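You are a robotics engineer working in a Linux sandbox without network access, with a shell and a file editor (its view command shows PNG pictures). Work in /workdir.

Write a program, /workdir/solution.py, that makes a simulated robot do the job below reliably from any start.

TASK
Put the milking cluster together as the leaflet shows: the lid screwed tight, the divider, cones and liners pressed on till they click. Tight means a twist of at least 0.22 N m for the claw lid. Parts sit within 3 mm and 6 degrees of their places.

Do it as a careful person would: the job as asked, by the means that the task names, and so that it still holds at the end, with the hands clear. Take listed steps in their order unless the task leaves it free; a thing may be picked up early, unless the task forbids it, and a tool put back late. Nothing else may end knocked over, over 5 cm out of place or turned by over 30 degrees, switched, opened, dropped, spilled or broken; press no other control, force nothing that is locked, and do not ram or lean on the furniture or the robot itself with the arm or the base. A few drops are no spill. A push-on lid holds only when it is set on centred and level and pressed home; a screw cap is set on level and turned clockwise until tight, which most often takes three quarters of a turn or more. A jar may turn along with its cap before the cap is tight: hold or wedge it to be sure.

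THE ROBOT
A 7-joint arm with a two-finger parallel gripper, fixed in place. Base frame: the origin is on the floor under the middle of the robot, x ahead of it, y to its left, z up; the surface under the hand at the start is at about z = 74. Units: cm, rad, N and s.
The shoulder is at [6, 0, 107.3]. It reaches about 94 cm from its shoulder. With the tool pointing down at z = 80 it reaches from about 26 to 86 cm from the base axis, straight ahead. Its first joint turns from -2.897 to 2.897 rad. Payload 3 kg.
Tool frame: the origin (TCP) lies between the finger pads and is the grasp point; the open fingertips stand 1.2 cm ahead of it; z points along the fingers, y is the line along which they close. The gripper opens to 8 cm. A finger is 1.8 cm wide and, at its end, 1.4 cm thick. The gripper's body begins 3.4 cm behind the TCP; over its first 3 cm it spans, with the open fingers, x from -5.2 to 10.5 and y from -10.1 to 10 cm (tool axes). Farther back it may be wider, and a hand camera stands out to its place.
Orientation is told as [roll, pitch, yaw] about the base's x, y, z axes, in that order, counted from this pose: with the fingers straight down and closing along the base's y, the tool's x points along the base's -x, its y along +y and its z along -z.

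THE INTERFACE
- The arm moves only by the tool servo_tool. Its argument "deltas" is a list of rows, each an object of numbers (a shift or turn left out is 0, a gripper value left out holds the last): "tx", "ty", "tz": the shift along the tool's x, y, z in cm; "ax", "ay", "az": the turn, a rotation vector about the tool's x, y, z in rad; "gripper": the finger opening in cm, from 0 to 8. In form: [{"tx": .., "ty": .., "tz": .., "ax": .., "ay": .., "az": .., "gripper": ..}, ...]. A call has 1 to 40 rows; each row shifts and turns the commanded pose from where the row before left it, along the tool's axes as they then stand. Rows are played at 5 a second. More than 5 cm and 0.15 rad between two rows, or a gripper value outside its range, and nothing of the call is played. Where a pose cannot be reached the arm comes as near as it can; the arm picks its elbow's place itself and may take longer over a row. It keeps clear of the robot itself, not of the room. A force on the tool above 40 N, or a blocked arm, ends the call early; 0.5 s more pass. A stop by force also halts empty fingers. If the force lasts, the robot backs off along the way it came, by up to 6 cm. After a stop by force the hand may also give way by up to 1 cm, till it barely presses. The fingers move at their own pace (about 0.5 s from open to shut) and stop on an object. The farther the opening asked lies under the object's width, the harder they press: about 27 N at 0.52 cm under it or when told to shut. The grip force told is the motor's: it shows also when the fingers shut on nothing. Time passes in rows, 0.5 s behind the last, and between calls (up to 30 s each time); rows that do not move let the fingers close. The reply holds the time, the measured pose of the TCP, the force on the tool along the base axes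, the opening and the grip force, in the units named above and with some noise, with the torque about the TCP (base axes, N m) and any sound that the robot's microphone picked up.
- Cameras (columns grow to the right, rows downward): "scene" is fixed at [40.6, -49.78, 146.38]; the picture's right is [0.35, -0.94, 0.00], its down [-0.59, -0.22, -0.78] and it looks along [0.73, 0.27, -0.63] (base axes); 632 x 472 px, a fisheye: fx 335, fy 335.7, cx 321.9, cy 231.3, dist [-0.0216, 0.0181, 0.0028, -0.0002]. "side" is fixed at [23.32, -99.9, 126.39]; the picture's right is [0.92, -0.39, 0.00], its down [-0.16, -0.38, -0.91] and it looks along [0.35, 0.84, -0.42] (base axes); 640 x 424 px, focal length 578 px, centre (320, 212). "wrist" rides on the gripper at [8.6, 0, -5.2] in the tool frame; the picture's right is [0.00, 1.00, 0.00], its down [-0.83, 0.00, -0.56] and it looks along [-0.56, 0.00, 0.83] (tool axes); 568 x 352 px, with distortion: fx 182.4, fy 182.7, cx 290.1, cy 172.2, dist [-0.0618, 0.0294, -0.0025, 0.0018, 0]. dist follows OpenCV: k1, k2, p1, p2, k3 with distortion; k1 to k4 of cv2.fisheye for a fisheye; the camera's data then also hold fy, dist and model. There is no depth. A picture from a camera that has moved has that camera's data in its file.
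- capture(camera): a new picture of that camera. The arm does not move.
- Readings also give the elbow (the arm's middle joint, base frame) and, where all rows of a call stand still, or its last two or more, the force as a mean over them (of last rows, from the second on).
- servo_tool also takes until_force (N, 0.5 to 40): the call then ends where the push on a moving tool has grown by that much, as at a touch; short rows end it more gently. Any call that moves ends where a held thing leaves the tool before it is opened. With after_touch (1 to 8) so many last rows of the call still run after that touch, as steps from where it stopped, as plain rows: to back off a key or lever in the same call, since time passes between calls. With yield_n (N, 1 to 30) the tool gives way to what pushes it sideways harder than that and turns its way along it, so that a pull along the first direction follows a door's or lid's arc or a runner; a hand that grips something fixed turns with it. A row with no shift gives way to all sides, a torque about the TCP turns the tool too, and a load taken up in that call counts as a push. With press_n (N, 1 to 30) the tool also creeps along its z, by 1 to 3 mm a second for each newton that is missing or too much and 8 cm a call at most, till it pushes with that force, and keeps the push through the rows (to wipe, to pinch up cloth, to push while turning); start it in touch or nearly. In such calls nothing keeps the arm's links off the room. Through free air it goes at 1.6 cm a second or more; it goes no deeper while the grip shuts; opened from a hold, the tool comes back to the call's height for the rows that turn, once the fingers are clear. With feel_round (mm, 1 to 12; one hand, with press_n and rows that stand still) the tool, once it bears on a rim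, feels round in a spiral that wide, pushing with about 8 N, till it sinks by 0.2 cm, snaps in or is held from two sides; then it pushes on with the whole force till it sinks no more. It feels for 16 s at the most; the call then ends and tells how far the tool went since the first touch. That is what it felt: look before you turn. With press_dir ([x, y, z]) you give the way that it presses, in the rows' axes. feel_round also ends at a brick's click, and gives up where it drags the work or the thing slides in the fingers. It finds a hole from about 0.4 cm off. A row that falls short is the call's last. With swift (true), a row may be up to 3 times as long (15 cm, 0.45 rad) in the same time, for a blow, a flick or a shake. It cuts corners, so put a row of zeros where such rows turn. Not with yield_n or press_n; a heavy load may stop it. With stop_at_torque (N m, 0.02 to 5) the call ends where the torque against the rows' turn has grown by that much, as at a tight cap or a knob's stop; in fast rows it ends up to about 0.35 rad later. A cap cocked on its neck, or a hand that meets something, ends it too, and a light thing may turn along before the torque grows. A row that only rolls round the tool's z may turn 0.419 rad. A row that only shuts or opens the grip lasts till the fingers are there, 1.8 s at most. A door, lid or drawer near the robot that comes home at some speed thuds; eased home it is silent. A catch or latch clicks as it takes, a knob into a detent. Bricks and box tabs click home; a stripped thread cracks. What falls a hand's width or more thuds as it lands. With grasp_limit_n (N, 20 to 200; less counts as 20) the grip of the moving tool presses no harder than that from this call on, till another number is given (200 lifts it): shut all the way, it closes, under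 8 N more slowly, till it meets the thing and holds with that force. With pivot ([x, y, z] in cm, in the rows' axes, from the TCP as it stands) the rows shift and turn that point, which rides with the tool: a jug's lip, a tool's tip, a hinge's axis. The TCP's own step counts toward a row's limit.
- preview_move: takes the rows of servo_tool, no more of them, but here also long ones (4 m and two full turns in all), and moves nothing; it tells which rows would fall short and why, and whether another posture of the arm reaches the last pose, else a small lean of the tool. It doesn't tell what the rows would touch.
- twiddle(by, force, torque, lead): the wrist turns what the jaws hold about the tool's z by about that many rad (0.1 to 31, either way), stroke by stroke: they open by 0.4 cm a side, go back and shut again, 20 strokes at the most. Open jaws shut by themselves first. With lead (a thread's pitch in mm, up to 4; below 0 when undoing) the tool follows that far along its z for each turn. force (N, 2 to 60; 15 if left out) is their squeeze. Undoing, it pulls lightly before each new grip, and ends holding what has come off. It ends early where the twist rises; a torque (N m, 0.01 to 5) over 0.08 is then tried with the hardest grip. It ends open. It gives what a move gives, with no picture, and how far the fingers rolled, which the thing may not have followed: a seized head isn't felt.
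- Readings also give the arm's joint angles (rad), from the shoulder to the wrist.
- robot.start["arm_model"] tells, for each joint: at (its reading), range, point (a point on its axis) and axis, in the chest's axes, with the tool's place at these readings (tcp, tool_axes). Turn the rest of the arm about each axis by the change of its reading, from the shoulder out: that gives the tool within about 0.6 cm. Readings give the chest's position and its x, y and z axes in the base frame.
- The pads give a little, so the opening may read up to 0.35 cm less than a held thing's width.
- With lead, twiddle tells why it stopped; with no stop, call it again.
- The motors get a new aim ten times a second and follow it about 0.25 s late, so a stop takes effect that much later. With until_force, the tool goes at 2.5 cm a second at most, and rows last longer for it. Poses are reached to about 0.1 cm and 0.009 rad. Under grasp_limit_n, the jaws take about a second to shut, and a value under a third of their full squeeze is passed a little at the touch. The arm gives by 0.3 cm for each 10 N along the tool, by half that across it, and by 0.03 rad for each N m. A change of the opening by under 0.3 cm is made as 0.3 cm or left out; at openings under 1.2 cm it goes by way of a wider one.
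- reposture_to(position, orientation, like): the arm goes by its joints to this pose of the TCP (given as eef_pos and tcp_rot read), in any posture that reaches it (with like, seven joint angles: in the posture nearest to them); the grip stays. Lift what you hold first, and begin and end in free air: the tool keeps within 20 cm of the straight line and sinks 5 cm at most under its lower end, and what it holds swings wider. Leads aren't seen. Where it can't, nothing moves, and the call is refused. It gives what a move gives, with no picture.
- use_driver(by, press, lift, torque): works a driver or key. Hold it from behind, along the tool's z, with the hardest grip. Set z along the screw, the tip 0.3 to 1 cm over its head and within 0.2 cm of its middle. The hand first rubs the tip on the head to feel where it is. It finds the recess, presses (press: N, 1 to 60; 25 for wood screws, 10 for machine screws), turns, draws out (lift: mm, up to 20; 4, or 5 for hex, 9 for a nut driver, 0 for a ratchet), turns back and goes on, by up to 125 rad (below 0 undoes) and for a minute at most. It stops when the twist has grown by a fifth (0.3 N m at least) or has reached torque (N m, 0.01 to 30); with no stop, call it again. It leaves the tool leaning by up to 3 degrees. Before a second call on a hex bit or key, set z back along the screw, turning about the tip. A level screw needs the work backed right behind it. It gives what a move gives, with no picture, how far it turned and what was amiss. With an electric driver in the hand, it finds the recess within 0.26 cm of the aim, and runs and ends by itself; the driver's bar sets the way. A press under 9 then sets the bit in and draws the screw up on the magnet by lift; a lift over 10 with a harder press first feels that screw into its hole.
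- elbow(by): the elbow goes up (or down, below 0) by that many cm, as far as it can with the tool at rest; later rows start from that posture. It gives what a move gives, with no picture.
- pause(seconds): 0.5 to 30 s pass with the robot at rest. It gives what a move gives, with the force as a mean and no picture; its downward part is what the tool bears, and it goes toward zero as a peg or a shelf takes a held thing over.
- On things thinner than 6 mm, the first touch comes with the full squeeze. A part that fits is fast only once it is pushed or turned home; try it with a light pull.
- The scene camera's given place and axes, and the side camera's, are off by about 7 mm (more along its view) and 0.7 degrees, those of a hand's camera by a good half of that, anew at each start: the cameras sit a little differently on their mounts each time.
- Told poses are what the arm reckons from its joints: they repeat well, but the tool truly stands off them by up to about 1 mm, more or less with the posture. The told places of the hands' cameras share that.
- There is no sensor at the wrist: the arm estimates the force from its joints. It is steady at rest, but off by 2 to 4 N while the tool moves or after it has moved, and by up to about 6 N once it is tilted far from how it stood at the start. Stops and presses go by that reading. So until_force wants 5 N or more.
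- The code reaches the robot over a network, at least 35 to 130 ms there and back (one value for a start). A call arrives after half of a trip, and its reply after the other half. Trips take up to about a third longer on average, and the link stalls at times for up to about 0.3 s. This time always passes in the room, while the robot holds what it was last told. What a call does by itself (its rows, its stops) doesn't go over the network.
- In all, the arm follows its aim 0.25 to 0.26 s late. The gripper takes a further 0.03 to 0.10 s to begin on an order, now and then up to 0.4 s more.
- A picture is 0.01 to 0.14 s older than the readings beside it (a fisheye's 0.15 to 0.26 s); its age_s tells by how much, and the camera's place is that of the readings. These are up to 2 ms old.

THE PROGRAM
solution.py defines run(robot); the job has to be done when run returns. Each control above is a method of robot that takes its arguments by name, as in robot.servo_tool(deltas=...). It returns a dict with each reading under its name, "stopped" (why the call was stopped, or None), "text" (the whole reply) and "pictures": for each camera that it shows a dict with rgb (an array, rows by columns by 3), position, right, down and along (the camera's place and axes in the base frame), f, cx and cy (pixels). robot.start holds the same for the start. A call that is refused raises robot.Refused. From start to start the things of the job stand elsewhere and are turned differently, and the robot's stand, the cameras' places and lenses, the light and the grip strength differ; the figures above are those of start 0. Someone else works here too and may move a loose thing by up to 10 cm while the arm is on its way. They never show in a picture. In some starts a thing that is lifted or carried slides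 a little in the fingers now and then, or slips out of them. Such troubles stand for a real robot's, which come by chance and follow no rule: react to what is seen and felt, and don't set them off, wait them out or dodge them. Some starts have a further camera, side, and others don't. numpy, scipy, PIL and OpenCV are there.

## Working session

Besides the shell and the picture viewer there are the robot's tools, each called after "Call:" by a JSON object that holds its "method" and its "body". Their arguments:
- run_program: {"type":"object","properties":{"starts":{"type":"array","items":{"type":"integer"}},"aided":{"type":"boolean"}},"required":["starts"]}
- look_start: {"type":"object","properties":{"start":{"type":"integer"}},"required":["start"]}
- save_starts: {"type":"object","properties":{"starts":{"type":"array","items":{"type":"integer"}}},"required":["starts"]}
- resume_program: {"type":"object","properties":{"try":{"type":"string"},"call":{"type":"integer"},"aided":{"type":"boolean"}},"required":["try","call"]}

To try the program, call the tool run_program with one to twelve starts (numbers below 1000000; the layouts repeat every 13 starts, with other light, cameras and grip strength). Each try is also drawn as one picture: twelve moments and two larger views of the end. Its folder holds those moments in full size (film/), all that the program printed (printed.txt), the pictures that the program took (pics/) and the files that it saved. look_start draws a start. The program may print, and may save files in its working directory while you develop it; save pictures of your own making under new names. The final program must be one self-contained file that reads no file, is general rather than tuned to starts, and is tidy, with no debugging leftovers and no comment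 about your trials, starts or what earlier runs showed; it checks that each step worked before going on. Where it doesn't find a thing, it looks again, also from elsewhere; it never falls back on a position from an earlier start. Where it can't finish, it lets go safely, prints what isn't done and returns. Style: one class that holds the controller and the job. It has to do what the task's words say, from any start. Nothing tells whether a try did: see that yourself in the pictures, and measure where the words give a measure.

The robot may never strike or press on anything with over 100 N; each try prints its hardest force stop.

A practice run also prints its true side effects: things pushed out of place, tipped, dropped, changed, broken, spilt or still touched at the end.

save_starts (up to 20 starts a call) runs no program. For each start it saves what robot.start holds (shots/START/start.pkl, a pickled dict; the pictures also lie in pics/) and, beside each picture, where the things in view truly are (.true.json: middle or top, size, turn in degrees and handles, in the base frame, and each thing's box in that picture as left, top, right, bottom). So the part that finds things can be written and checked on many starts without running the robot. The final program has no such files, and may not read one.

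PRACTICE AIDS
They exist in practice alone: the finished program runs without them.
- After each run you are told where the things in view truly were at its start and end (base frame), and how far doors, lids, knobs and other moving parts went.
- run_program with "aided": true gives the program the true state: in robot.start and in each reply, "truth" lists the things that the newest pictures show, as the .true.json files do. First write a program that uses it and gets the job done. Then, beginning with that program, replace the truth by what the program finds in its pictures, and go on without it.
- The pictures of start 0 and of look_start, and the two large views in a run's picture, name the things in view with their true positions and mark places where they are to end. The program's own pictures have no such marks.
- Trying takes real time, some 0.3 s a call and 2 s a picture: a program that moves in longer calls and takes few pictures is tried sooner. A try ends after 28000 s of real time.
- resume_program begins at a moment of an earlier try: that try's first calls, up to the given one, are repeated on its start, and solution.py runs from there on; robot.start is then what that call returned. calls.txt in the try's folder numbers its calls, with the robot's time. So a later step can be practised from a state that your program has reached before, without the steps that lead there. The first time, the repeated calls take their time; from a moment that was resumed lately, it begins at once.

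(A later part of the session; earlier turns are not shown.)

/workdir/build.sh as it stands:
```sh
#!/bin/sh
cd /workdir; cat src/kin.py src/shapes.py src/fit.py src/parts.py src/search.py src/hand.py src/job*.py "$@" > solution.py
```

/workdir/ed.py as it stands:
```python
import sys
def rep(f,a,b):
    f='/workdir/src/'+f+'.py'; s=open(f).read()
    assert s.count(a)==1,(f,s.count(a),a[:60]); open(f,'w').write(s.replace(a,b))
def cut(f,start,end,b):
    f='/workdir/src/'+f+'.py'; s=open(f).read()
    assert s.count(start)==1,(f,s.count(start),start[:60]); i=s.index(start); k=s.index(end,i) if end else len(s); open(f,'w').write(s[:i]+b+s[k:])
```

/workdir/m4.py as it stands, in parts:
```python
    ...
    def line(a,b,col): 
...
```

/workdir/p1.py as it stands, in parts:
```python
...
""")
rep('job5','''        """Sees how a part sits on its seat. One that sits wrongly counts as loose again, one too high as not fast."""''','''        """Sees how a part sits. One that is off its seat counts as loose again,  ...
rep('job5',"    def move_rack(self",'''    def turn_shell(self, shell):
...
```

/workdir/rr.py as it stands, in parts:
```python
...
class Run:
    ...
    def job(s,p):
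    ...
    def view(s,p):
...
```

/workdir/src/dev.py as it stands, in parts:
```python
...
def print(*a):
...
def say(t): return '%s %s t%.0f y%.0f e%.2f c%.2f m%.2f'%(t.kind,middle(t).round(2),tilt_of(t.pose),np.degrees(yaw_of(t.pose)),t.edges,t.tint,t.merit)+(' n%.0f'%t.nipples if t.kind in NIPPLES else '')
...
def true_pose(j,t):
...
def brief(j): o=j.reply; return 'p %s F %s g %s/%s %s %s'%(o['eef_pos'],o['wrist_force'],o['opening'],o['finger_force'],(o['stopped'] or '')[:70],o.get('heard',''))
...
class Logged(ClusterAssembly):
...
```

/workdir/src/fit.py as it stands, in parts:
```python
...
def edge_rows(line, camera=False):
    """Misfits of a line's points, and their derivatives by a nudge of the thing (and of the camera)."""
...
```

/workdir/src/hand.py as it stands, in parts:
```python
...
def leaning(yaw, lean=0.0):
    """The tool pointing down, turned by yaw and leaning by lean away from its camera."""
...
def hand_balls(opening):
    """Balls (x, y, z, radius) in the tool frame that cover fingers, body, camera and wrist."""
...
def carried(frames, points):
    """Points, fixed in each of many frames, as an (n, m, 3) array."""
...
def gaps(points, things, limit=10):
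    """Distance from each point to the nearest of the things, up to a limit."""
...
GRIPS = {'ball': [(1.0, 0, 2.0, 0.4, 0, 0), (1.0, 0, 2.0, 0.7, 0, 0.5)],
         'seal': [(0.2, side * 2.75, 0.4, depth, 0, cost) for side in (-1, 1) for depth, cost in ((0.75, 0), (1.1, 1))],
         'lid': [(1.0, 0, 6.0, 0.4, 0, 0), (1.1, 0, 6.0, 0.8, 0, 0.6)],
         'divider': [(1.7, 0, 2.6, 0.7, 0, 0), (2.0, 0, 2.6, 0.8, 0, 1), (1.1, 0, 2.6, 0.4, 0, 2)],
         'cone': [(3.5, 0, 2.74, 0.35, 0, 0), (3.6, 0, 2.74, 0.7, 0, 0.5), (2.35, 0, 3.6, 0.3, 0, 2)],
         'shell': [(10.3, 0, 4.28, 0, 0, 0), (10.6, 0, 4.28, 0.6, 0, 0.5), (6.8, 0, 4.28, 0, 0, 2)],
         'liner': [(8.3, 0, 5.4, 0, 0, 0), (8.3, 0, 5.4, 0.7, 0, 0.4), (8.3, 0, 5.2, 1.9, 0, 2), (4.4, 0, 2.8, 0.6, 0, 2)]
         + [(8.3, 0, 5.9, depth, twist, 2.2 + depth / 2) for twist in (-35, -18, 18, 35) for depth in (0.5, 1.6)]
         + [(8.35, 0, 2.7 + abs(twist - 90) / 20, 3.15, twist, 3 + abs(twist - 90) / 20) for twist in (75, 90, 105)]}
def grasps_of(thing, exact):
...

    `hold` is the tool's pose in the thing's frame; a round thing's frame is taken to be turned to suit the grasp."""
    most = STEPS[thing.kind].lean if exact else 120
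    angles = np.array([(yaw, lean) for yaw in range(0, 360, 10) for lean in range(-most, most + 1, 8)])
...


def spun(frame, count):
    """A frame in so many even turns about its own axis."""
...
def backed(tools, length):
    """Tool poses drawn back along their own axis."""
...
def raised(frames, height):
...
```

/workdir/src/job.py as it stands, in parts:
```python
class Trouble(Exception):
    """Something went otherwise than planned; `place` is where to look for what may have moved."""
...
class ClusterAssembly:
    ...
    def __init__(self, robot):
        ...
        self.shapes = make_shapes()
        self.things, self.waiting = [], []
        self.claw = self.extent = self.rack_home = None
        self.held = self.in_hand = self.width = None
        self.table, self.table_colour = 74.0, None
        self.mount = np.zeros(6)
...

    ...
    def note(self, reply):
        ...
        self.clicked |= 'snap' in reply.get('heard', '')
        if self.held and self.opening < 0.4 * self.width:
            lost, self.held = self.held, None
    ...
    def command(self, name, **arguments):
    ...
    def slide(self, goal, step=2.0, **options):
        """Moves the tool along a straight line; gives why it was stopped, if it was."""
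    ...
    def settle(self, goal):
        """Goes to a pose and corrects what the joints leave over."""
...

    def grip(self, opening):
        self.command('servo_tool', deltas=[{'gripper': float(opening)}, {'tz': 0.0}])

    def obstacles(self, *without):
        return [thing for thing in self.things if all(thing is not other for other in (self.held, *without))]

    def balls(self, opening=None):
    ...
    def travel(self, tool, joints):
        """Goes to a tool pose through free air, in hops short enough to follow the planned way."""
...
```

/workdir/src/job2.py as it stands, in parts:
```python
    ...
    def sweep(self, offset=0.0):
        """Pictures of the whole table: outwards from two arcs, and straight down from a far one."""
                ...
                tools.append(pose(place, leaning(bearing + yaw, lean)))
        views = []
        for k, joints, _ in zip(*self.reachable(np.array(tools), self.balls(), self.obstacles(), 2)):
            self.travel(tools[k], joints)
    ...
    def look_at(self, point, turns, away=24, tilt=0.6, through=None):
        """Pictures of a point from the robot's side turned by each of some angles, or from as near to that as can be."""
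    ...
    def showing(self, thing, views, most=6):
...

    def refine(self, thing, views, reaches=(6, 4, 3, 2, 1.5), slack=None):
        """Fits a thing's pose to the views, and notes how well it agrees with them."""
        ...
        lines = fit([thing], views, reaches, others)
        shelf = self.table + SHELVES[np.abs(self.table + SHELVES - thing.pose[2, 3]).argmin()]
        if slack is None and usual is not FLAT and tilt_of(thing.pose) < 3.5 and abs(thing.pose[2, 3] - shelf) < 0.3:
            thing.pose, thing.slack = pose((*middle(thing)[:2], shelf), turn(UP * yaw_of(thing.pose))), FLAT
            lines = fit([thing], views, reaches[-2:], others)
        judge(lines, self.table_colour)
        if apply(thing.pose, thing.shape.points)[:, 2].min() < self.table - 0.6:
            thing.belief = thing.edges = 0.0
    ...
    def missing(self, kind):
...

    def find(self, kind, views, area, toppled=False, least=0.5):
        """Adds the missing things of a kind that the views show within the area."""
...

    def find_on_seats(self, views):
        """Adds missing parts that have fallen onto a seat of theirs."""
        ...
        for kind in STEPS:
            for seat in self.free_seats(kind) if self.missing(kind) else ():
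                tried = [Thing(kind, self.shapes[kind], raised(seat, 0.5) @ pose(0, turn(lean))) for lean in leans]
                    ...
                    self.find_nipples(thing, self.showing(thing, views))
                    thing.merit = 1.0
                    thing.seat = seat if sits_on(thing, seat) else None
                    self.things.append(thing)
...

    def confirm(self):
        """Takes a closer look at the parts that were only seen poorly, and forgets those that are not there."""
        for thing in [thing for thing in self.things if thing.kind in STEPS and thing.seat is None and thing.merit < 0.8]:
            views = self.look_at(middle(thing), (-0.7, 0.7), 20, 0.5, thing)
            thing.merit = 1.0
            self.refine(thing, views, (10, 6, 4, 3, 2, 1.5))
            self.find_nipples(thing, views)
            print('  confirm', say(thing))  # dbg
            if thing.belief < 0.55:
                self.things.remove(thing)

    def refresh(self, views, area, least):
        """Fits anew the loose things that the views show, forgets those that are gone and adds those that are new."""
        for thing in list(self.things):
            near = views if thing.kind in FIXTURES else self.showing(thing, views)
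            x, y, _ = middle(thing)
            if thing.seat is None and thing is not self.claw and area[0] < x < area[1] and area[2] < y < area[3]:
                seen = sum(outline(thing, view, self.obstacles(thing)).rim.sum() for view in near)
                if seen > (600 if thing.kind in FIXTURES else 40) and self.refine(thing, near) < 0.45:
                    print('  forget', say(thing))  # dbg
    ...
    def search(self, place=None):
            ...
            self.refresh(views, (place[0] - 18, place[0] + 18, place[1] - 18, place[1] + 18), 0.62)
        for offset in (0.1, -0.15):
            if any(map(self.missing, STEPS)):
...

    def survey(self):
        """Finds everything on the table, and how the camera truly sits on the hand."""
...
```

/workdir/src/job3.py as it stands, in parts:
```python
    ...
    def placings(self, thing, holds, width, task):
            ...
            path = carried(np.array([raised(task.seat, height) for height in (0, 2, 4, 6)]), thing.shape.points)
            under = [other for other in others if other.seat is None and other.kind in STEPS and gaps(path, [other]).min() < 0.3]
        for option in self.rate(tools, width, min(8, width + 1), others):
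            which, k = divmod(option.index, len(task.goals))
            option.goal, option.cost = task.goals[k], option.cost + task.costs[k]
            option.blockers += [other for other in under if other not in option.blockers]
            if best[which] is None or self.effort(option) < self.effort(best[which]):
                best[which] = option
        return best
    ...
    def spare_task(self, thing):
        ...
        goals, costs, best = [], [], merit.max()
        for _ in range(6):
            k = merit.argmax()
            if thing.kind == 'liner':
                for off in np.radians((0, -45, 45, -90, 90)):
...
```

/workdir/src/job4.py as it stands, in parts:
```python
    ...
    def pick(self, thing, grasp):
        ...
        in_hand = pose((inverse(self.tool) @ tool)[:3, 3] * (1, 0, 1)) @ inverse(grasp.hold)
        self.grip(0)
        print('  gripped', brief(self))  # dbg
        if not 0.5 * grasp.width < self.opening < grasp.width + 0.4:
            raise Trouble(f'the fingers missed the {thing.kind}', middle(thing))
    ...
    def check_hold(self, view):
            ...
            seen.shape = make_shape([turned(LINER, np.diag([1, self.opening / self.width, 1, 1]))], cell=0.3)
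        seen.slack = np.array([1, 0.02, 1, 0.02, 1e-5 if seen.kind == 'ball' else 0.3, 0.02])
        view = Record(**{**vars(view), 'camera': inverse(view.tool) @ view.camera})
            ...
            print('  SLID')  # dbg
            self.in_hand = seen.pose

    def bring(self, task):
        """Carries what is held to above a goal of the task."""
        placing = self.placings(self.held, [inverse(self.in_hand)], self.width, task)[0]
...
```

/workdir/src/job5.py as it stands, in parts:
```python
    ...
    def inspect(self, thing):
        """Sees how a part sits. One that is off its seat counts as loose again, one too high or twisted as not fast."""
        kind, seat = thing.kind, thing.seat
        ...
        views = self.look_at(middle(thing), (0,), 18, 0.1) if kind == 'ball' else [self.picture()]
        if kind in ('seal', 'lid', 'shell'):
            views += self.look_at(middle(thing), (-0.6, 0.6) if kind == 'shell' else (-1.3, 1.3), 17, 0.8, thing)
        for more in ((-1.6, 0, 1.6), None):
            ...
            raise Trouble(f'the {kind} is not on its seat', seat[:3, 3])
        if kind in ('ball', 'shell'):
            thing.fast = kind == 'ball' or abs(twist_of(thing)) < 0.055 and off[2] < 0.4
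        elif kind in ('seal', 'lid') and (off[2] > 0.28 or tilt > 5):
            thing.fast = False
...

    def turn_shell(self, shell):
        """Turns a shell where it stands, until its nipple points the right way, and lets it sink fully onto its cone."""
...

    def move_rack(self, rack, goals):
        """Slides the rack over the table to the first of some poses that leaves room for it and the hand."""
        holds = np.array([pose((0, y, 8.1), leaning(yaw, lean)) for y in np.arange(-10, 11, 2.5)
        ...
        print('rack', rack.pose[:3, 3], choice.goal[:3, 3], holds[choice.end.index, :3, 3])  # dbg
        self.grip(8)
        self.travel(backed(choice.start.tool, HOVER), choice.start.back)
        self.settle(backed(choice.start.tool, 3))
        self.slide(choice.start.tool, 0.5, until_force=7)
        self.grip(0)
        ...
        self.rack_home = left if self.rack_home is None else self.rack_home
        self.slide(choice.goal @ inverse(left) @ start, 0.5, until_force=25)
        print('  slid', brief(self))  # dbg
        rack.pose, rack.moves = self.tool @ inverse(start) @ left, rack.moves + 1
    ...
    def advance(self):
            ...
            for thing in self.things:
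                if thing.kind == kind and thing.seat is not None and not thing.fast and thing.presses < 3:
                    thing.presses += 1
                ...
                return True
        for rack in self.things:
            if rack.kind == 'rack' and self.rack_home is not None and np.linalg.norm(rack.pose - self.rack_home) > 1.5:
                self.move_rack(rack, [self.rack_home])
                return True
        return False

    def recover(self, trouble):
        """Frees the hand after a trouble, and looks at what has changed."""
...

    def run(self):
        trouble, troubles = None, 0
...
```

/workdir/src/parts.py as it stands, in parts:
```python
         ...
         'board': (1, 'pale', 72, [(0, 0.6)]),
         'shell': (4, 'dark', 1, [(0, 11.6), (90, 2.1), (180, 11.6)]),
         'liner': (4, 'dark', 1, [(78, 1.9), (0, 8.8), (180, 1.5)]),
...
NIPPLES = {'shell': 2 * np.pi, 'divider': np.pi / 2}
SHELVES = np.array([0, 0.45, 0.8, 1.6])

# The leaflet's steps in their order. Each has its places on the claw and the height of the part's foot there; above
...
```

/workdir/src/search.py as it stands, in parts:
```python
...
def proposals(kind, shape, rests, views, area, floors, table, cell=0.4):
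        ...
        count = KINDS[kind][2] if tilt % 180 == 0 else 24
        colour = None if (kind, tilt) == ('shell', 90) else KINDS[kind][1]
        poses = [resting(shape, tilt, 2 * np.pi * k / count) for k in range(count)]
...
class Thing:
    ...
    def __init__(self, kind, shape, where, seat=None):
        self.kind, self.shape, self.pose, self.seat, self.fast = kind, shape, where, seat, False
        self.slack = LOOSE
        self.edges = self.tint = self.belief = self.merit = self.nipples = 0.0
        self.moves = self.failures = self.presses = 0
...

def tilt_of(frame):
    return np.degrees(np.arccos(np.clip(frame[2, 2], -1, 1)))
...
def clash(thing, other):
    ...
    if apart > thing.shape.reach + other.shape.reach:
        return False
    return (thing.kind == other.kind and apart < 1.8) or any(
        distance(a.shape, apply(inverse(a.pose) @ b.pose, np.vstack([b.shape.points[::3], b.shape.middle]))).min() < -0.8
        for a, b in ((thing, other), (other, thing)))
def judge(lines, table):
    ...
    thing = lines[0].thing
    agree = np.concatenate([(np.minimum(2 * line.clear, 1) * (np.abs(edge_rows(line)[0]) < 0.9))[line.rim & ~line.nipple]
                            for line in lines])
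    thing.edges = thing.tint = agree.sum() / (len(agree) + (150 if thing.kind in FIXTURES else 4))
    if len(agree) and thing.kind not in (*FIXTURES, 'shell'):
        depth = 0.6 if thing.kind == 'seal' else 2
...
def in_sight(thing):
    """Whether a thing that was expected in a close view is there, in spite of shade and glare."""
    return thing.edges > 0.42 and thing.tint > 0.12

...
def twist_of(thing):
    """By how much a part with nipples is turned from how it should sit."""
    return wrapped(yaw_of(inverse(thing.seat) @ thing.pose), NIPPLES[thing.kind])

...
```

```bash
cd /workdir && cat > p2.py <<'E'
from ed import *
# presence
cut('search',"    agree = np.concatenate([(np.minimum(2 * line.clear","    if len(agree) and","""    points, rim = np.vstack([line.points for line in lines]), np.concatenate([line.rim & ~line.nipple for line in lines])
    agree = np.concatenate([np.minimum(2 * line.clear, 1) * (np.abs(edge_rows(line)[0]) < 0.9) for line in lines])
    thing.edges = agree[rim].sum() / (rim.sum() + (150 if thing.kind in FIXTURES else 4))
    if thing.kind == 'shell':  # seen from above, its sides mirror the table and only the bore stands out
        bore = (points[:, 2] > 11.7) & (np.hypot(points[:, 0], points[:, 1]) < 1.9)
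        thing.edges = max(thing.edges, (thing.edges + agree[bore].sum() / (bore.sum() + 2)) / 2)
    thing.tint = thing.edges
""")
rep('search',"    if len(agree) and thing.kind","    if rim.any() and thing.kind")
rep('search',"    return thing.edges > 0.42 and thing.tint > 0.12","    return thing.edges > (0.2 if thing.kind == 'divider' else 0.38) and thing.tint > 0.12")
rep('search',"None if (kind, tilt) == ('shell', 90) else","'pale' if (kind, tilt) == ('shell', -90) else")
rep('parts',"(90, 2.1), (180, 11.6)","(-90, 2.1), (180, 11.6)")
rep('parts',"SHELVES = np.array([0, 0.45, 0.8, 1.6])\n","SHELVES = (0.45, 0.8, 1.6)\n")
cut('job2',"        shelf = self.table + SHELVES","            thing.pose, thing.slack","""        shelf = self.shelf_under(thing)
        if slack is None and usual is not FLAT and tilt_of(thing.pose) < 3.5 and abs(thing.pose[2, 3] - shelf) < 0.35:
""")
rep('job2',"    def refine(self",'''    def shelf_under(self, thing):
        """Of the table top and the level faces of the fixtures under an upright thing, the height nearest its foot."""
        foot = apply(thing.pose, thing.shape.points[thing.shape.points[:, 2] < 0.1]) * (1, 1, 0) + UP * self.table
        fixtures = [other for other in self.obstacles(thing) if other.kind in FIXTURES]
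        heights = [height for height in SHELVES
                   if ((gaps(foot + UP * (height - 0.2), fixtures) < 0.05) & (gaps(foot + UP * (height + 0.2), fixtures) > 0.1)).any()]
        return min(self.table + np.array([0, *heights]), key=lambda height: abs(height - thing.pose[2, 3]))

    def refine(self''')
rep('job2',"apply(thing.pose, thing.shape.points)[:, 2].min() < self.table - 0.6","apply(thing.pose, thing.shape.points[thing.shape.piece == 0])[:, 2].min() < self.table - 0.6")
cut('job2',"    def find(self","    def find_on_seats",'''    def candidates(self, kind, rests, views, area):
        """Fits things of a kind, resting in one of some ways, where the views suggest one within the area."""
        floors = self.table + np.array([0] if kind in (*FIXTURES, 'shell') else [0, 0.8, 1.6][:2 + (kind == 'seal')])
        tried, wanted = [], self.missing(kind)
        for score, where in proposals(kind, self.shapes[kind], rests, views, area, floors, self.table_colour):
            thing = Thing(kind, self.shapes[kind], where)
            if any(clash(thing, other) for other in self.things + [t for t in tried if t.belief > 0.6]):
                continue
            near = views if kind in FIXTURES else self.showing(thing, views)
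            if near:
                self.refine(thing, near)
                if thing.belief > 0.4 or kind == 'divider':
                    self.find_nipples(thing, near)
                thing.merit = thing.belief + 0.3 * score + (min(thing.nipples / 250, 0.4) - 0.3) * (kind == 'divider')
                tried.append(thing)
            if len(tried) > 2 * wanted + (2 if kind in FIXTURES else 8) or sum(t.merit > 1 for t in tried) >= wanted:
                break
        return tried

    def find(self, kind, views, area, toppled=False, least=0.5):
        """Adds the missing things of a kind that the views show within the area."""
        rests = KINDS[kind][3]
        groups = [[rest] for rest in rests] if toppled else [rests if kind == 'liner' else rests[:1]]
        tried = [thing for group in groups if views and self.missing(kind) for thing in self.candidates(kind, group, views, area)]
        for thing in sorted(tried, key=lambda thing: -thing.merit):
            if self.missing(kind) and thing.merit > least and not any(clash(thing, other) for other in self.things):
                thing.doubtful = kind in STEPS and (toppled or thing.merit < 0.8)
                self.things.append(thing)
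                print('  found', say(thing))  # dbg

''')
rep('job2',"                    thing.merit = 1.0\n                    thing.seat","                    thing.seat")
cut('job2',"    def confirm(self","    def refresh",'''    def confirm(self):
        """Takes a closer look at the doubtful parts, also as if they lay end for end; forgets those that are not there."""
        for thing in [thing for thing in self.things if thing.doubtful]:
            views = self.look_at(middle(thing), (-0.7, 0.7), 20, 0.5, thing)
            poses, trials = [thing.pose], []
            if thing.kind in ('divider', 'cone', 'shell'):
                poses.append(thing.pose @ pose(2 * UP * thing.shape.middle[2], turn((np.pi, 0, 0))))
            for thing.pose in poses:
                self.refine(thing, views, (10, 6, 4, 3, 2, 1.5))
                self.find_nipples(thing, views)
                print('  confirm', say(thing), true_pose(self, thing))  # dbg
                trials.append(dict(vars(thing), doubtful=False, merit=thing.belief + 0.05 * np.log1p(max(thing.nipples, 0))))
            vars(thing).update(max(trials, key=lambda trial: trial['merit']))
            if thing.belief < 0.55:
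                self.things.remove(thing)

''')
rep('search',"        self.slack = LOOSE\n","        self.slack, self.doubtful = LOOSE, False\n")
rep('job2',"                if seen > (600 if thing.kind in FIXTURES else 40) and self.refine(thing, near) < 0.45:","""                if thing.kind in FIXTURES and seen > 100:
                    self.refine(thing, near, (14, 10, 6, 4, 3, 2, 1.5))
                elif thing.kind in STEPS and seen > 40 and self.refine(thing, near) < 0.45:""")
cut('job2',"        for offset in (0.1, -0.15):","    def survey",'''        for offset in self.dice.uniform((0, -0.2), (0.2, 0)):
            if any(map(self.missing, STEPS)):
                views = self.sweep(offset) + self.look_at(middle(self.claw), 4 * offset + np.array([-1.2, 0, 1.2]), 30, 0.4)
                self.refresh(views, IN_REACH if self.extent is None else self.extent + (-16, 8, -18, 18), 0.5)

''')
# gripping
rep('job',"        if self.held and self.opening < 0.4 * self.width:","        if self.held and (self.opening < 0.4 * self.width or reply['finger_force'] < 1):")
cut('job',"    def grip(self","    def obstacles",'''    def grip(self, opening):
        for _ in range(3):
            if not self.command('servo_tool', deltas=[{'gripper': float(opening)}, {'tz': 0.0}])['stopped']:
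                break

''')
rep('job4',"        self.grip(0)\n","        self.grip(grasp.width - 1.1 if thing.kind == 'liner' and 1 < grasp.depth < 2 else 0)\n")
rep('job4',"        if not 0.5 * grasp.width < self.opening < grasp.width + 0.4:","        if not 0.5 * grasp.width < self.opening < grasp.width + 0.4 or self.reply['finger_force'] < 3:")
rep('hand',"(8.3, 0, 5.2, 1.9, 0, 2)","(8.3, 0, 5.2, 1.9, 0, 4.5)")
rep('hand',"2.2 + depth / 2)","1.8 + 1.3 * depth)")
rep('hand',"else 120","else 176")
rep('job4',"1e-5 if seen.kind == 'ball' else 0.3, 0.02])","1e-5 if seen.kind == 'ball' else 0.3, 0.3 if seen.kind == 'divider' else 0.02])")
rep('job4',"""            self.in_hand = seen.pose
""","""            self.in_hand = seen.pose
        elif seen.kind == 'divider':
            self.in_hand = self.in_hand @ pose(0, turn(UP * yaw_of(inverse(self.in_hand) @ seen.pose)))
""")
# lid sweep
rep('job3',"""gaps(path, [other]).min() < 0.3]
""","""gaps(path, [other]).min() < 0.3]
            if thing.kind == 'lid':  # the hand swings right round while it screws
                balls = hand_balls(7)
                swing = carried(spun(raised(task.seat, 1.4), 24) @ pose(0, TOOL_DOWN), balls[:, :3])
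                under += [other for other in others if other.kind in STEPS and other.seat is None and other not in under
                          and (gaps(swing, [other]) - balls[:, 3]).min() < 0.8]
""")
# halfway rests
rep('job3',"""        for _ in range(6):
            k = merit.argmax()
            if thing.kind == 'liner':""","""        overturned = thing.kind not in ('ball', 'seal', 'liner') and tilt_of(thing.pose) > 120
        for _ in range(2 if overturned else 6):
            k = merit.argmax()
            if overturned:  # it is turned back in two stages
                for heading in np.arange(8) * np.pi / 4:
                    goals += list(spun(pose(spots[k]) @ resting(thing.shape, 45 if thing.kind == 'lid' else 90, heading), 8))
                    costs += [(best - merit[k]) / 2] * 8
            elif thing.kind == 'liner':""")
rep('job2',"        shelf = self.shelf_under(thing)\n","""        if thing.kind == 'seal' and tilt_of(thing.pose) > 90:
            thing.pose = flipped(thing)
        shelf = self.shelf_under(thing)
""")
rep('job2',"poses.append(thing.pose @ pose(2 * UP * thing.shape.middle[2], turn((np.pi, 0, 0))))","poses.append(flipped(thing))")
rep('search',"def tilt_of(","""def flipped(thing):
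    return thing.pose @ pose(2 * UP * thing.shape.middle[2], turn((np.pi, 0, 0)))


def tilt_of(""")
# turning on the seat
cut('job5',"    def turn_shell(self","    def move_rack",'''    def turn_on_seat(self, thing):
        """Turns a part where it sits until its nipples point the right way, and lets it sink as far as it will."""
        height, _, width, depth = GRIPS[thing.kind][0][:4]
        half = pose(0, turn(UP * twist_of(thing) / 2))
        tool = self.reach_down(spun(raised(thing.seat, height + depth), 24) @ pose(0, TOOL_DOWN), width, width + 2, thing)
        self.settle(backed(tool @ inverse(half), 3))
        self.settle(tool @ inverse(half))
        rest = self.at_rest()
        self.grip(0)
        self.settle(tool @ half)
        self.lower(rest, tool)
        self.let_go(width + 2)
        thing.pose = thing.seat
        self.inspect(thing)

''')
cut('job5',"        if kind in ('ball', 'shell'):\n            thing.fast","        elif kind in ('seal', 'lid')","""        if kind in ('ball', 'shell'):
            thing.fast = kind == 'ball' or off[2] < 0.4
""")
rep('job5',"one too high or twisted as not fast","one too high as not fast")
cut('job5',"                if thing.kind == kind and thing.seat is not None and not","            for seat in self.free_seats","""                if thing.kind == kind and thing.seat is not None and thing.presses < 4:
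                    twisted = kind in NIPPLES and abs(twist_of(thing)) > (0.055 if thing.presses < 2 else 0.08)
                    if twisted or not thing.fast:
                        thing.presses += 1
                        if kind == 'shell' or thing.fast:
                            self.turn_on_seat(thing)
                        else:
                            {'ball': self.inspect, 'lid': self.screw_again}.get(kind, self.press_on)(thing)
                        return True
""")
rep('job5',"        if kind in ('seal', 'lid', 'shell'):\n            views += self.look_at(middle(thing), (-0.6, 0.6) if kind == 'shell' else (-1.3, 1.3), 17, 0.8, thing)",
"        if kind in ('seal', 'lid', 'divider', 'shell'):\n            views += self.look_at(middle(thing), (-0.6, 0.6) if kind in NIPPLES else (-1.3, 1.3), 17, 0.8, thing)")
# rack
rep('job5',"        self.slide(choice.goal @ inverse(left) @ start, 0.5, until_force=25)\n","""        end = choice.goal @ inverse(left) @ start
        for tool in (raised(start, 0.7), raised(end, 0.7)):
            if self.slide(tool, 0.5, until_force=25):
                break
        self.slide(raised(self.tool, start[2, 3] - self.tool[2, 3]), 0.3)
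""")
rep('job5',"Slides the rack over the table to","Shifts the rack, just clear of the table, to")
rep('job5',"self.slide(choice.start.tool, 0.5, until_force=7)","self.slide(choice.start.tool, 0.5, until_force=9)")
cut('job5',"    def run(self):",None,'''    def put_rack_back(self):
        """Returns the rack to where it stood; tells whether there was anything to do."""
        for rack in self.things:
            if rack.kind == 'rack' and self.rack_home is not None and np.linalg.norm(rack.pose - self.rack_home) > 1.5:
                self.move_rack(rack, [self.rack_home])
                return True
        return False

    def persist(self, step):
        """Repeats a step while it finds something to do, recovering from troubles unless they keep coming."""
        trouble, in_a_row = None, 0
        for _ in range(130):
            try:
                if trouble:
                    self.recover(trouble)
                if not step():
                    return
                trouble, in_a_row = None, 0
            except (Trouble, self.robot.Refused) as error:
                trouble, in_a_row = error if isinstance(error, Trouble) else Trouble(str(error)), in_a_row + 1
                print('TROUBLE', trouble, trouble.place, brief(self))  # dbg
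                if in_a_row > 6:
                    print(f'Giving up: {trouble}.')
                    return

    def undone(self):
        """What is not as the leaflet shows."""
        for kind in STEPS:
            good = sum(thing.kind == kind and thing.fast and (kind not in NIPPLES or abs(twist_of(thing)) < 0.1)
                       for thing in self.things)
            if good < KINDS[kind][0]:
                yield f'{KINDS[kind][0] - good} {kind}'

    def run(self):
        self.persist(self.advance)
        self.persist(self.put_rack_back)
        if self.held:
            self.slide(raised(self.tool, self.table - apply(self.held.pose, self.held.shape.points)[:, 2].min()), 0.5, until_force=9)
            self.let_go(8)
        self.slide(raised(self.tool, 8), until_force=15)
        undone = ', '.join(self.undone())
        print(f'Not done: {undone} not properly in place.' if undone else 'The cluster is assembled.')
        print('END', self.reply['time_s'])  # dbg
''')
cut('job5',"        for rack in self.things:\n            if rack.kind == 'rack' and self.rack_home is not None and np.linalg.norm(rack.pose - self.rack_home) > 1.5:\n                self.move_rack(rack, [self.rack_home])\n                return True\n        return False\n\n    def recover","    def recover","        return False\n\n")
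rep('job5',"        self.waiting = []\n        if not any(","        self.waiting = []\n        if self.extent is None:\n            self.survey()\n        if not any(")
rep('job5',"        self.grip(8)\n        self.search(trouble.place)","        self.grip(8)\n        if self.extent is not None:\n            self.search(trouble.place)")
rep('job2',"        views = []\n        for offset in (0, 0.2, -0.2):","        views, self.things = [], []\n        for offset in (0, 0.2, -0.2):")
E
python3 p2.py && ./build.sh src/dev.py && cat > t4.py <<'E'
exec(open('rr.py').read())
R=Run('026_start28'); j=R.job(116); V=[R.view(p) for p in range(116,134)]
for area,views in (((49,85,-16,20),V[:3]),(j.extent+(-16,8,-18,18),V[3:])):
    j=R.job(116); t0=time.time()
    T=[t for r in KINDS['shell'][3] for t in j.candidates('shell',[r],views,area)]
    print(time.time()-t0); [print(say(t)) for t in sorted(T,key=lambda t:-t.merit)[:3]]
E
python3 t4.py
```

```text
2.0550663471221924
shell [76.09 -6.73 76.84] t90 y77 e0.63 c0.63 m0.75 n8
shell [ 80.63 -10.05  77.72] t87 y-86 e0.37 c0.37 m0.52 n0
shell [79.65 -9.88 80.99] t1 y0 e0.33 c0.33 m0.46 n0
4.04207706451416
shell [ 71.45 -39.97  75.77] t89 y62 e0.36 c0.36 m0.53 n0
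shell [ 73.11 -27.17  75.92] t85 y49 e0.31 c0.31 m0.49 n0
shell [ 73.44 -24.28  76.09] t91 y55 e0.31 c0.31 m0.48 n0
```

```bash
cd /workdir && cat > p3.py <<'E'
from ed import *
rep('job2',"len(tried) > 2 * wanted + (2 if kind in FIXTURES else 8) or","len(tried) > 2 * wanted + (2 if kind in FIXTURES else 24) or")
E
python3 p3.py && cat > src/drop.py <<'E'
_bring=Logged.bring; _DROPS={'seal':1,'lid':2,'divider':2,'cone':2,'shell':2,'liner':1}
def bring(s,task):
    k=s.held.kind
    if task.seat is not None and _DROPS.get(k):
        _DROPS[k]-=1; sp=s.spare_task(s.held); c=sp.goals[0][:3,3]; rng=np.random.default_rng(int(s.reply['time_s']*10))
        for _ in range(50):
            T=pose((c[0],c[1],93),leaning(rng.uniform(-1.5,1.5),rng.uniform(.2,.9))); q,ok=solve_joints(s.arm,T[None])
            if ok[0]: break
        s.travel(T,q[0]); print('DROP',k); s.grip(8)
    return _bring(s,task)
Logged.bring=bring
E
./build.sh src/dev.py && python3 t4.py | tail -4
```

```text
8.855473279953003
shell [88.18 -6.   76.97] t96 y-115 e0.54 c0.54 m0.70 n3
shell [88.2   7.71 75.95] t94 y87 e0.39 c0.39 m0.54 n0
shell [ 71.45 -39.97  75.77] t89 y62 e0.36 c0.36 m0.53 n0
```

Call:
{"method": "run_program", "body": {"starts": [28,32,33,34,35,36,37,38], "aided": true}}

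```text
start 28: the program ran to its end; ended at 1883 s after 1411 calls; force stops 0; side effects: none; picture: runs/027_start28/film.png
truly, at the start (base frame, cm): valve ball middle [73.8, 47.9, 75.0], turned -179.0 degrees; claw seal middle [78.0, 40.0, 75.8], turned -90.0 degrees; teat cup shell middle [78.4, 2.0, 79.9], turned 64.0 degrees; teat cup shell middle [61.5, -17.3, 79.9], turned 5.0 degrees; teat cup shell middle [44.3, -5.1, 79.9], turned -72.0 degrees; teat cup shell middle [63.4, -33.5, 79.9], turned -160.0 degrees; claw lid middle [77.4, 12.0, 76.3], turned -132.0 degrees; air divider middle [66.5, 7.4, 75.6], turned -24.0 degrees; amber sight cone middle [48.5, 17.3, 76.1], turned -80.0 degrees; teat cup liner middle [69.0, -19.3, 76.1], turned -84.0 degrees; amber sight cone middle [51.2, 29.1, 76.1], turned -102.0 degrees; teat cup liner middle [55.3, 0.9, 76.1], turned 62.0 degrees; amber sight cone middle [52.4, 7.6, 76.1], turned -57.0 degrees; teat cup liner middle [51.2, -32.3, 76.1], turned 147.0 degrees; amber sight cone middle [57.5, 33.9, 76.1], turned 177.0 degrees; teat cup liner middle [82.0, -35.1, 76.3], turned 138.0 degrees
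truly, at the end (base frame, cm): valve ball middle [67.1, 1.9, 77.2], turned 8.0 degrees; claw seal middle [67.1, 2.0, 78.7], turned -59.0 degrees; teat cup shell middle [60.0, -4.4, 86.4], turned -88.0 degrees; teat cup shell middle [72.8, 8.4, 86.4], turned -91.0 degrees; teat cup shell middle [72.8, -4.4, 86.4], turned -88.0 degrees; teat cup shell middle [60.0, 8.5, 86.4], turned -91.0 degrees; claw lid middle [67.0, 2.0, 80.9], turned 29.0 degrees; air divider middle [67.0, 2.0, 83.0], turned -1.0 degrees; amber sight cone middle [73.4, -4.4, 80.2], turned -72.0 degrees; teat cup liner middle [60.6, 8.5, 90.2], turned -117.0 degrees; amber sight cone middle [60.6, 8.4, 80.2], turned -155.0 degrees; teat cup liner middle [73.4, 8.4, 90.2], turned -142.0 degrees; amber sight cone middle [73.4, 8.4, 80.2], turned -84.0 degrees; teat cup liner middle [73.4, -4.4, 90.2], turned 160.0 degrees; amber sight cone middle [60.6, -4.4, 80.2], turned 86.0 degrees; teat cup liner middle [60.6, -4.3, 90.2], turned -74.0 degrees

start 32: the program ran to its end; ended at 2026 s after 1482 calls; force stops 0; side effects: none; picture: runs/027_start32/film.png
truly, at the start (base frame, cm): valve ball middle [81.2, 34.8, 75.8], turned 118.0 degrees; claw seal middle [78.0, 45.0, 75.8], turned -90.0 degrees; teat cup shell middle [60.4, -3.8, 79.9], turned -111.0 degrees; teat cup shell middle [65.1, -38.4, 79.9], turned -50.0 degrees; teat cup shell middle [45.0, 0.4, 79.9], turned -37.0 degrees; teat cup shell middle [52.6, -37.3, 79.9], turned -94.0 degrees; claw lid middle [63.5, 50.9, 76.0], turned 142.0 degrees; air divider middle [74.2, 28.9, 75.9], turned 65.0 degrees; amber sight cone middle [77.6, 16.5, 76.1], turned -155.0 degrees; teat cup liner middle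 [61.8, 9.3, 79.3], turned -6.0 degrees; amber sight cone middle [56.9, 19.1, 76.1], turned 173.0 degrees; teat cup liner middle [77.0, -1.4, 76.1], turned -53.0 degrees; amber sight cone middle [65.1, 21.3, 76.1], turned 37.0 degrees; teat cup liner middle [72.1, -24.7, 76.3], turned -32.0 degrees; amber sight cone middle [55.9, 27.4, 76.1], turned -162.0 degrees; teat cup liner middle [86.0, -36.5, 76.1], turned 74.0 degrees
truly, at the end (base frame, cm): valve ball middle [67.1, 6.9, 77.2], turned 37.0 degrees; claw seal middle [67.0, 6.9, 78.7], turned -78.0 degrees; teat cup shell middle [72.8, 0.6, 86.4], turned -90.0 degrees; teat cup shell middle [60.0, 13.3, 86.4], turned -89.0 degrees; teat cup shell middle [72.8, 13.4, 86.4], turned -88.0 degrees; teat cup shell middle [60.0, 0.7, 86.4], turned -93.0 degrees; claw lid middle [67.0, 7.0, 80.9], turned -111.0 degrees; air divider middle [67.0, 7.0, 83.0], turned 86.0 degrees; amber sight cone middle [73.4, 13.4, 80.2], turned -158.0 degrees; teat cup liner middle [73.4, 13.4, 90.2], turned -25.0 degrees; amber sight cone middle [60.6, 13.4, 80.2], turned 139.0 degrees; teat cup liner middle [60.6, 13.4, 90.2], turned -112.0 degrees; amber sight cone middle [73.4, 0.6, 80.2], turned 45.0 degrees; teat cup liner middle [73.4, 0.6, 90.2], turned 155.0 degrees; amber sight cone middle [60.6, 0.6, 80.2], turned 151.0 degrees; teat cup liner middle [60.6, 0.6, 90.2], turned -165.0 degrees

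start 33: the program ran to its end; ended at 1851 s after 1428 calls; force stops 0; side effects: none; picture: runs/027_start33/film.png
truly, at the start (base frame, cm): valve ball middle [72.3, 51.1, 75.0], turned 48.0 degrees; claw seal middle [78.0, 40.0, 75.8], turned -90.0 degrees; teat cup shell middle [56.3, 0.1, 79.9], turned -15.0 degrees; teat cup shell middle [79.1, -6.6, 79.9], turned 115.0 degrees; teat cup shell middle [65.8, -8.9, 79.9], turned 160.0 degrees; teat cup shell middle [55.6, -47.3, 79.9], turned -86.0 degrees; claw lid middle [45.7, 9.5, 76.0], turned -91.0 degrees; air divider middle [80.1, 0.9, 75.1], turned 167.0 degrees; amber sight cone middle [79.8, 12.2, 76.1], turned 169.0 degrees; teat cup liner middle [85.2, -38.1, 76.1], turned 106.0 degrees; amber sight cone middle [55.1, 11.8, 76.1], turned -10.0 degrees; teat cup liner middle [56.6, -21.7, 76.1], turned -170.0 degrees; amber sight cone middle [56.7, 37.4, 76.1], turned 114.0 degrees; teat cup liner middle [54.2, -37.2, 76.1], turned -25.0 degrees; amber sight cone middle [61.3, 48.9, 76.1], turned 90.0 degrees; teat cup liner middle [69.7, -19.3, 76.4], turned -158.0 degrees
truly, at the end (base frame, cm): valve ball middle [66.9, 2.0, 77.2], turned 155.0 degrees; claw seal middle [67.1, 2.0, 78.7], turned -46.0 degrees; teat cup shell middle [60.0, 8.4, 86.4], turned -90.0 degrees; teat cup shell middle [72.8, 8.4, 86.4], turned -88.0 degrees; teat cup shell middle [72.8, -4.3, 86.4], turned -89.0 degrees; teat cup shell middle [60.0, -4.4, 86.4], turned -89.0 degrees; claw lid middle [67.0, 2.0, 80.9], turned 83.0 degrees; air divider middle [67.0, 2.0, 83.0], turned -179.0 degrees; amber sight cone middle [73.4, -4.4, 80.2], turned -60.0 degrees; teat cup liner middle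 [60.6, -4.3, 90.2], turned -74.0 degrees; amber sight cone middle [73.4, 8.4, 80.2], turned -15.0 degrees; teat cup liner middle [73.4, -4.3, 90.2], turned 162.0 degrees; amber sight cone middle [60.6, 8.4, 80.2], turned 104.0 degrees; teat cup liner middle [60.6, 8.4, 90.2], turned -126.0 degrees; amber sight cone middle [60.6, -4.4, 80.2], turned 34.0 degrees; teat cup liner middle [73.4, 8.4, 90.2], turned -124.0 degrees

start 34: the program ran to its end; ended at 375 s after 280 calls; force stops 0; side effects: none; picture: runs/027_start34/film.png
truly, at the start (base frame, cm): valve ball middle [70.2, 29.1, 75.0], turned 52.0 degrees; claw seal middle [78.0, 50.0, 75.8], turned -90.0 degrees; teat cup shell middle [66.1, -34.6, 79.9], turned -132.0 degrees; teat cup shell middle [57.7, -3.3, 79.9], turned 81.0 degrees; teat cup shell middle [48.5, -11.3, 79.9], turned 69.0 degrees; teat cup shell middle [58.4, -16.0, 79.9], turned 9.0 degrees; claw lid middle [57.5, 23.1, 76.3], turned 139.0 degrees; air divider middle [60.7, 42.6, 75.1], turned -117.0 degrees; amber sight cone middle [47.5, 33.1, 76.1], turned -63.0 degrees; teat cup liner middle [73.7, 8.4, 77.3], turned -47.0 degrees; amber sight cone middle [81.0, 20.7, 76.1], turned -151.0 degrees; teat cup liner middle [88.1, -25.1, 76.1], turned -36.0 degrees; amber sight cone middle [66.2, 63.7, 76.1], turned 84.0 degrees; teat cup liner middle [77.2, 1.5, 76.1], turned -134.0 degrees; amber sight cone middle [47.8, 49.2, 76.1], turned 92.0 degrees; teat cup liner middle [50.9, -25.9, 76.1], turned 177.0 degrees
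truly, at the end (base frame, cm): valve ball middle [67.0, 11.9, 77.2], turned 104.0 degrees; claw seal middle [78.0, 50.0, 75.8], turned -90.0 degrees; teat cup shell middle [66.1, -34.6, 79.9], turned -132.0 degrees; teat cup shell middle [57.7, -3.3, 79.9], turned 81.0 degrees; teat cup shell middle [48.5, -11.3, 79.9], turned 69.0 degrees; teat cup shell middle [58.4, -16.0, 79.9], turned 9.0 degrees; claw lid middle [57.5, 23.1, 76.3], turned 139.0 degrees; air divider middle [60.7, 42.6, 75.1], turned -117.0 degrees; amber sight cone middle [47.5, 33.1, 76.1], turned -63.0 degrees; teat cup liner middle [56.7, 33.9, 76.1], turned 76.0 degrees; amber sight cone middle [81.0, 20.7, 76.1], turned -151.0 degrees; teat cup liner middle [88.1, -25.1, 76.1], turned -36.0 degrees; amber sight cone middle [66.2, 63.7, 76.1], turned 84.0 degrees; teat cup liner middle [59.1, 53.5, 76.1], turned 90.0 degrees; amber sight cone middle [47.8, 49.2, 76.1], turned 92.0 degrees; teat cup liner middle [50.9, -25.9, 76.1], turned 177.0 degrees

start 35: the program ran to its end; ended at 1487 s after 1196 calls; force stops 0; side effects: none; picture: runs/027_start35/film.png
truly, at the start (base frame, cm): valve ball middle [76.4, 29.1, 75.8], turned 89.0 degrees; claw seal middle [78.0, 45.0, 75.8], turned -90.0 degrees; teat cup shell middle [55.0, -8.0, 79.9], turned 104.0 degrees; teat cup shell middle [49.5, 2.7, 79.9], turned -112.0 degrees; teat cup shell middle [83.3, -36.1, 79.9], turned -91.0 degrees; teat cup shell middle [73.2, -46.3, 79.9], turned -109.0 degrees; claw lid middle [48.5, 50.9, 76.0], turned 2.0 degrees; air divider middle [87.7, 34.4, 75.1], turned -28.0 degrees; amber sight cone middle [59.3, 54.9, 76.1], turned -118.0 degrees; teat cup liner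 middle [80.0, 5.5, 76.1], turned -24.0 degrees; amber sight cone middle [80.8, 17.3, 76.1], turned 69.0 degrees; teat cup liner middle [65.3, 16.5, 76.4], turned 151.0 degrees; amber sight cone middle [57.1, 45.5, 76.1], turned -65.0 degrees; teat cup liner middle [59.0, -28.5, 76.1], turned 134.0 degrees; amber sight cone middle [67.5, 46.5, 76.1], turned -35.0 degrees; teat cup liner middle [51.7, -23.3, 76.1], turned 157.0 degrees
truly, at the end (base frame, cm): valve ball middle [67.0, 7.1, 77.2], turned 44.0 degrees; claw seal middle [67.0, 7.0, 78.7], turned -75.0 degrees; teat cup shell middle [72.9, 0.6, 86.4], turned -89.0 degrees; teat cup shell middle [72.8, 13.4, 86.4], turned -87.0 degrees; teat cup shell middle [60.1, 13.4, 86.4], turned -86.0 degrees; teat cup shell middle [60.1, 0.6, 86.4], turned -90.0 degrees; claw lid middle [67.0, 7.0, 80.9], turned 136.0 degrees; air divider middle [67.0, 7.0, 83.0], turned -89.0 degrees; amber sight cone middle [60.6, 0.6, 80.2], turned -30.0 degrees; teat cup liner middle [73.4, 0.6, 90.2], turned -86.0 degrees; amber sight cone middle [73.4, 13.4, 80.2], turned 58.0 degrees; teat cup liner middle [73.4, 13.4, 90.2], turned 180.0 degrees; amber sight cone middle [60.6, 13.4, 80.2], turned -112.0 degrees; teat cup liner middle [60.7, 0.6, 90.2], turned -157.0 degrees; amber sight cone middle [73.4, 0.6, 80.2], turned -51.0 degrees; teat cup liner middle [60.7, 13.4, 90.2], turned -144.0 degrees

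start 36: the program ran to its end; ended at 1634 s after 715 calls; force stops 0; side effects: none; picture: runs/027_start36/film.png
truly, at the start (base frame, cm): valve ball middle [60.8, 46.4, 75.0], turned 60.0 degrees; claw seal middle [77.7, 45.3, 75.8], turned -87.0 degrees; teat cup shell middle [66.7, -25.0, 79.9], turned -74.0 degrees; teat cup shell middle [55.8, 2.5, 79.9], turned -68.0 degrees; teat cup shell middle [62.8, -35.1, 79.9], turned -43.0 degrees; teat cup shell middle [82.3, -45.9, 79.9], turned 9.0 degrees; claw lid middle [67.6, 15.7, 76.5], turned -172.0 degrees; air divider middle [80.4, 4.1, 75.1], turned 41.0 degrees; amber sight cone middle [51.7, 26.9, 76.1], turned -90.0 degrees; teat cup liner middle [62.1, -10.7, 76.1], turned -162.0 degrees; amber sight cone middle [44.8, 43.7, 76.1], turned -32.0 degrees; teat cup liner middle [65.6, -43.8, 76.1], turned 46.0 degrees; amber sight cone middle [66.1, 53.9, 76.1], turned -52.0 degrees; teat cup liner middle [54.0, -38.6, 76.1], turned -108.0 degrees; amber sight cone middle [63.5, 40.0, 76.1], turned -83.0 degrees; teat cup liner middle [55.8, -26.7, 76.1], turned 167.0 degrees
truly, at the end (base frame, cm): valve ball middle [66.9, 7.0, 77.2], turned 28.0 degrees; claw seal middle [67.0, 7.0, 78.7], turned -42.0 degrees; teat cup shell middle [66.7, -25.0, 79.9], turned -74.0 degrees; teat cup shell middle [53.5, 37.8, 79.9], turned -63.0 degrees; teat cup shell middle [62.8, -35.1, 79.9], turned -43.0 degrees; teat cup shell middle [82.3, -45.9, 79.9], turned 9.0 degrees; claw lid middle [67.0, 7.0, 80.2], turned 13.0 degrees; air divider middle [67.1, 7.1, 81.5], turned 93.0 degrees; amber sight cone middle [51.7, 26.9, 76.1], turned -90.0 degrees; teat cup liner middle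 [62.1, -10.7, 76.1], turned -162.0 degrees; amber sight cone middle [44.8, 43.7, 76.1], turned -32.0 degrees; teat cup liner middle [65.6, -43.8, 76.1], turned 46.0 degrees; amber sight cone middle [66.1, 53.9, 76.1], turned -52.0 degrees; teat cup liner middle [54.0, -38.6, 76.1], turned -108.0 degrees; amber sight cone middle [63.5, 40.0, 76.1], turned -83.0 degrees; teat cup liner middle [55.8, -26.7, 76.1], turned 167.0 degrees

start 37: the program ran to its end; ended at 1586 s after 1265 calls; force stops 1, the hardest at 61 N; side effects: none; picture: runs/027_start37/film.png
truly, at the start (base frame, cm): valve ball middle [83.9, 38.2, 75.0], turned -167.0 degrees; claw seal middle [73.7, 30.0, 75.8], turned -90.0 degrees; teat cup shell middle [56.8, -14.1, 79.9], turned 116.0 degrees; teat cup shell middle [57.6, -37.0, 79.9], turned -53.0 degrees; teat cup shell middle [71.5, -62.9, 79.9], turned 177.0 degrees; teat cup shell middle [63.1, -49.9, 79.9], turned -170.0 degrees; claw lid middle [66.7, 12.3, 76.5], turned 51.0 degrees; air divider middle [57.8, 35.0, 75.1], turned -79.0 degrees; amber sight cone middle [81.4, 1.9, 76.1], turned -152.0 degrees; teat cup liner middle [75.2, -7.1, 76.6], turned 37.0 degrees; amber sight cone middle [70.5, 39.3, 76.1], turned -124.0 degrees; teat cup liner middle [53.0, -48.5, 76.1], turned 98.0 degrees; amber sight cone middle [58.9, 14.2, 76.1], turned -178.0 degrees; teat cup liner middle [76.1, -16.7, 76.3], turned -18.0 degrees; amber sight cone middle [56.9, -3.1, 76.1], turned 75.0 degrees; teat cup liner middle [70.3, -34.1, 76.3], turned 103.0 degrees
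truly, at the end (base frame, cm): valve ball middle [66.9, -8.0, 77.2], turned 164.0 degrees; claw seal middle [67.0, -8.0, 78.7], turned -105.0 degrees; teat cup shell middle [72.9, -1.5, 86.4], turned -90.0 degrees; teat cup shell middle [72.9, -14.4, 86.4], turned -90.0 degrees; teat cup shell middle [60.1, -14.4, 86.4], turned -89.0 degrees; teat cup shell middle [60.1, -1.6, 86.4], turned -92.0 degrees; claw lid middle [67.0, -8.0, 80.9], turned -158.0 degrees; air divider middle [67.0, -8.0, 83.0], turned -92.0 degrees; amber sight cone middle [73.4, -14.4, 80.2], turned -148.0 degrees; teat cup liner middle [60.6, -1.6, 90.2], turned -128.0 degrees; amber sight cone middle [60.6, -14.4, 80.2], turned 150.0 degrees; teat cup liner middle [60.7, -14.4, 90.2], turned -131.0 degrees; amber sight cone middle [60.6, -1.6, 80.2], turned 141.0 degrees; teat cup liner middle [73.5, -1.5, 90.2], turned -161.0 degrees; amber sight cone middle [73.4, -1.6, 80.2], turned 60.0 degrees; teat cup liner middle [73.5, -14.4, 90.2], turned 166.0 degrees

start 38: the program ran to its end; ended at 1593 s after 1252 calls; force stops 1, the hardest at 40 N; side effects: none; picture: runs/027_start38/film.png
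truly, at the start (base frame, cm): valve ball middle [58.4, 29.5, 75.0], turned 113.0 degrees; claw seal middle [68.2, 44.6, 75.8], turned -76.0 degrees; teat cup shell middle [51.3, -2.7, 79.9], turned -147.0 degrees; teat cup shell middle [45.2, -11.4, 79.9], turned 175.0 degrees; teat cup shell middle [64.0, -45.1, 79.9], turned -127.0 degrees; teat cup shell middle [67.1, -22.1, 79.9], turned -58.0 degrees; claw lid middle [61.4, 19.5, 76.0], turned 171.0 degrees; air divider middle [65.0, 10.2, 75.6], turned 132.0 degrees; amber sight cone middle [46.1, 41.7, 76.1], turned 72.0 degrees; teat cup liner middle [68.0, -32.5, 76.1], turned 50.0 degrees; amber sight cone middle [50.6, 16.4, 76.1], turned -85.0 degrees; teat cup liner middle [71.1, 0.8, 79.3], turned -158.0 degrees; amber sight cone middle [85.2, 30.4, 76.1], turned 28.0 degrees; teat cup liner middle [86.1, -35.2, 76.3], turned 150.0 degrees; amber sight cone middle [75.5, 17.0, 76.1], turned 117.0 degrees; teat cup liner middle [82.2, -48.8, 76.1], turned 16.0 degrees
truly, at the end (base frame, cm): valve ball middle [67.0, 1.9, 77.2], turned -53.0 degrees; claw seal middle [67.0, 2.0, 78.7], turned -100.0 degrees; teat cup shell middle [72.8, 8.4, 86.4], turned -89.0 degrees; teat cup shell middle [60.0, 8.4, 86.4], turned -87.0 degrees; teat cup shell middle [60.0, -4.4, 86.4], turned -90.0 degrees; teat cup shell middle [72.8, -4.3, 86.4], turned -94.0 degrees; claw lid middle [67.0, 2.0, 80.9], turned -13.0 degrees; air divider middle [67.0, 2.0, 83.0], turned 91.0 degrees; amber sight cone middle [60.6, -4.4, 80.2], turned -72.0 degrees; teat cup liner middle [73.4, 8.4, 90.2], turned -149.0 degrees; amber sight cone middle [73.4, -4.4, 80.2], turned -74.0 degrees; teat cup liner middle [73.4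, -4.4, 90.2], turned -133.0 degrees; amber sight cone middle [60.6, 8.4, 80.2], turned -39.0 degrees; teat cup liner middle [60.6, -4.4, 90.2], turned -58.0 degrees; amber sight cone middle [73.4, 8.4, 80.2], turned 101.0 degrees; teat cup liner middle [60.6, 8.4, 90.2], turned 77.0 degrees
```

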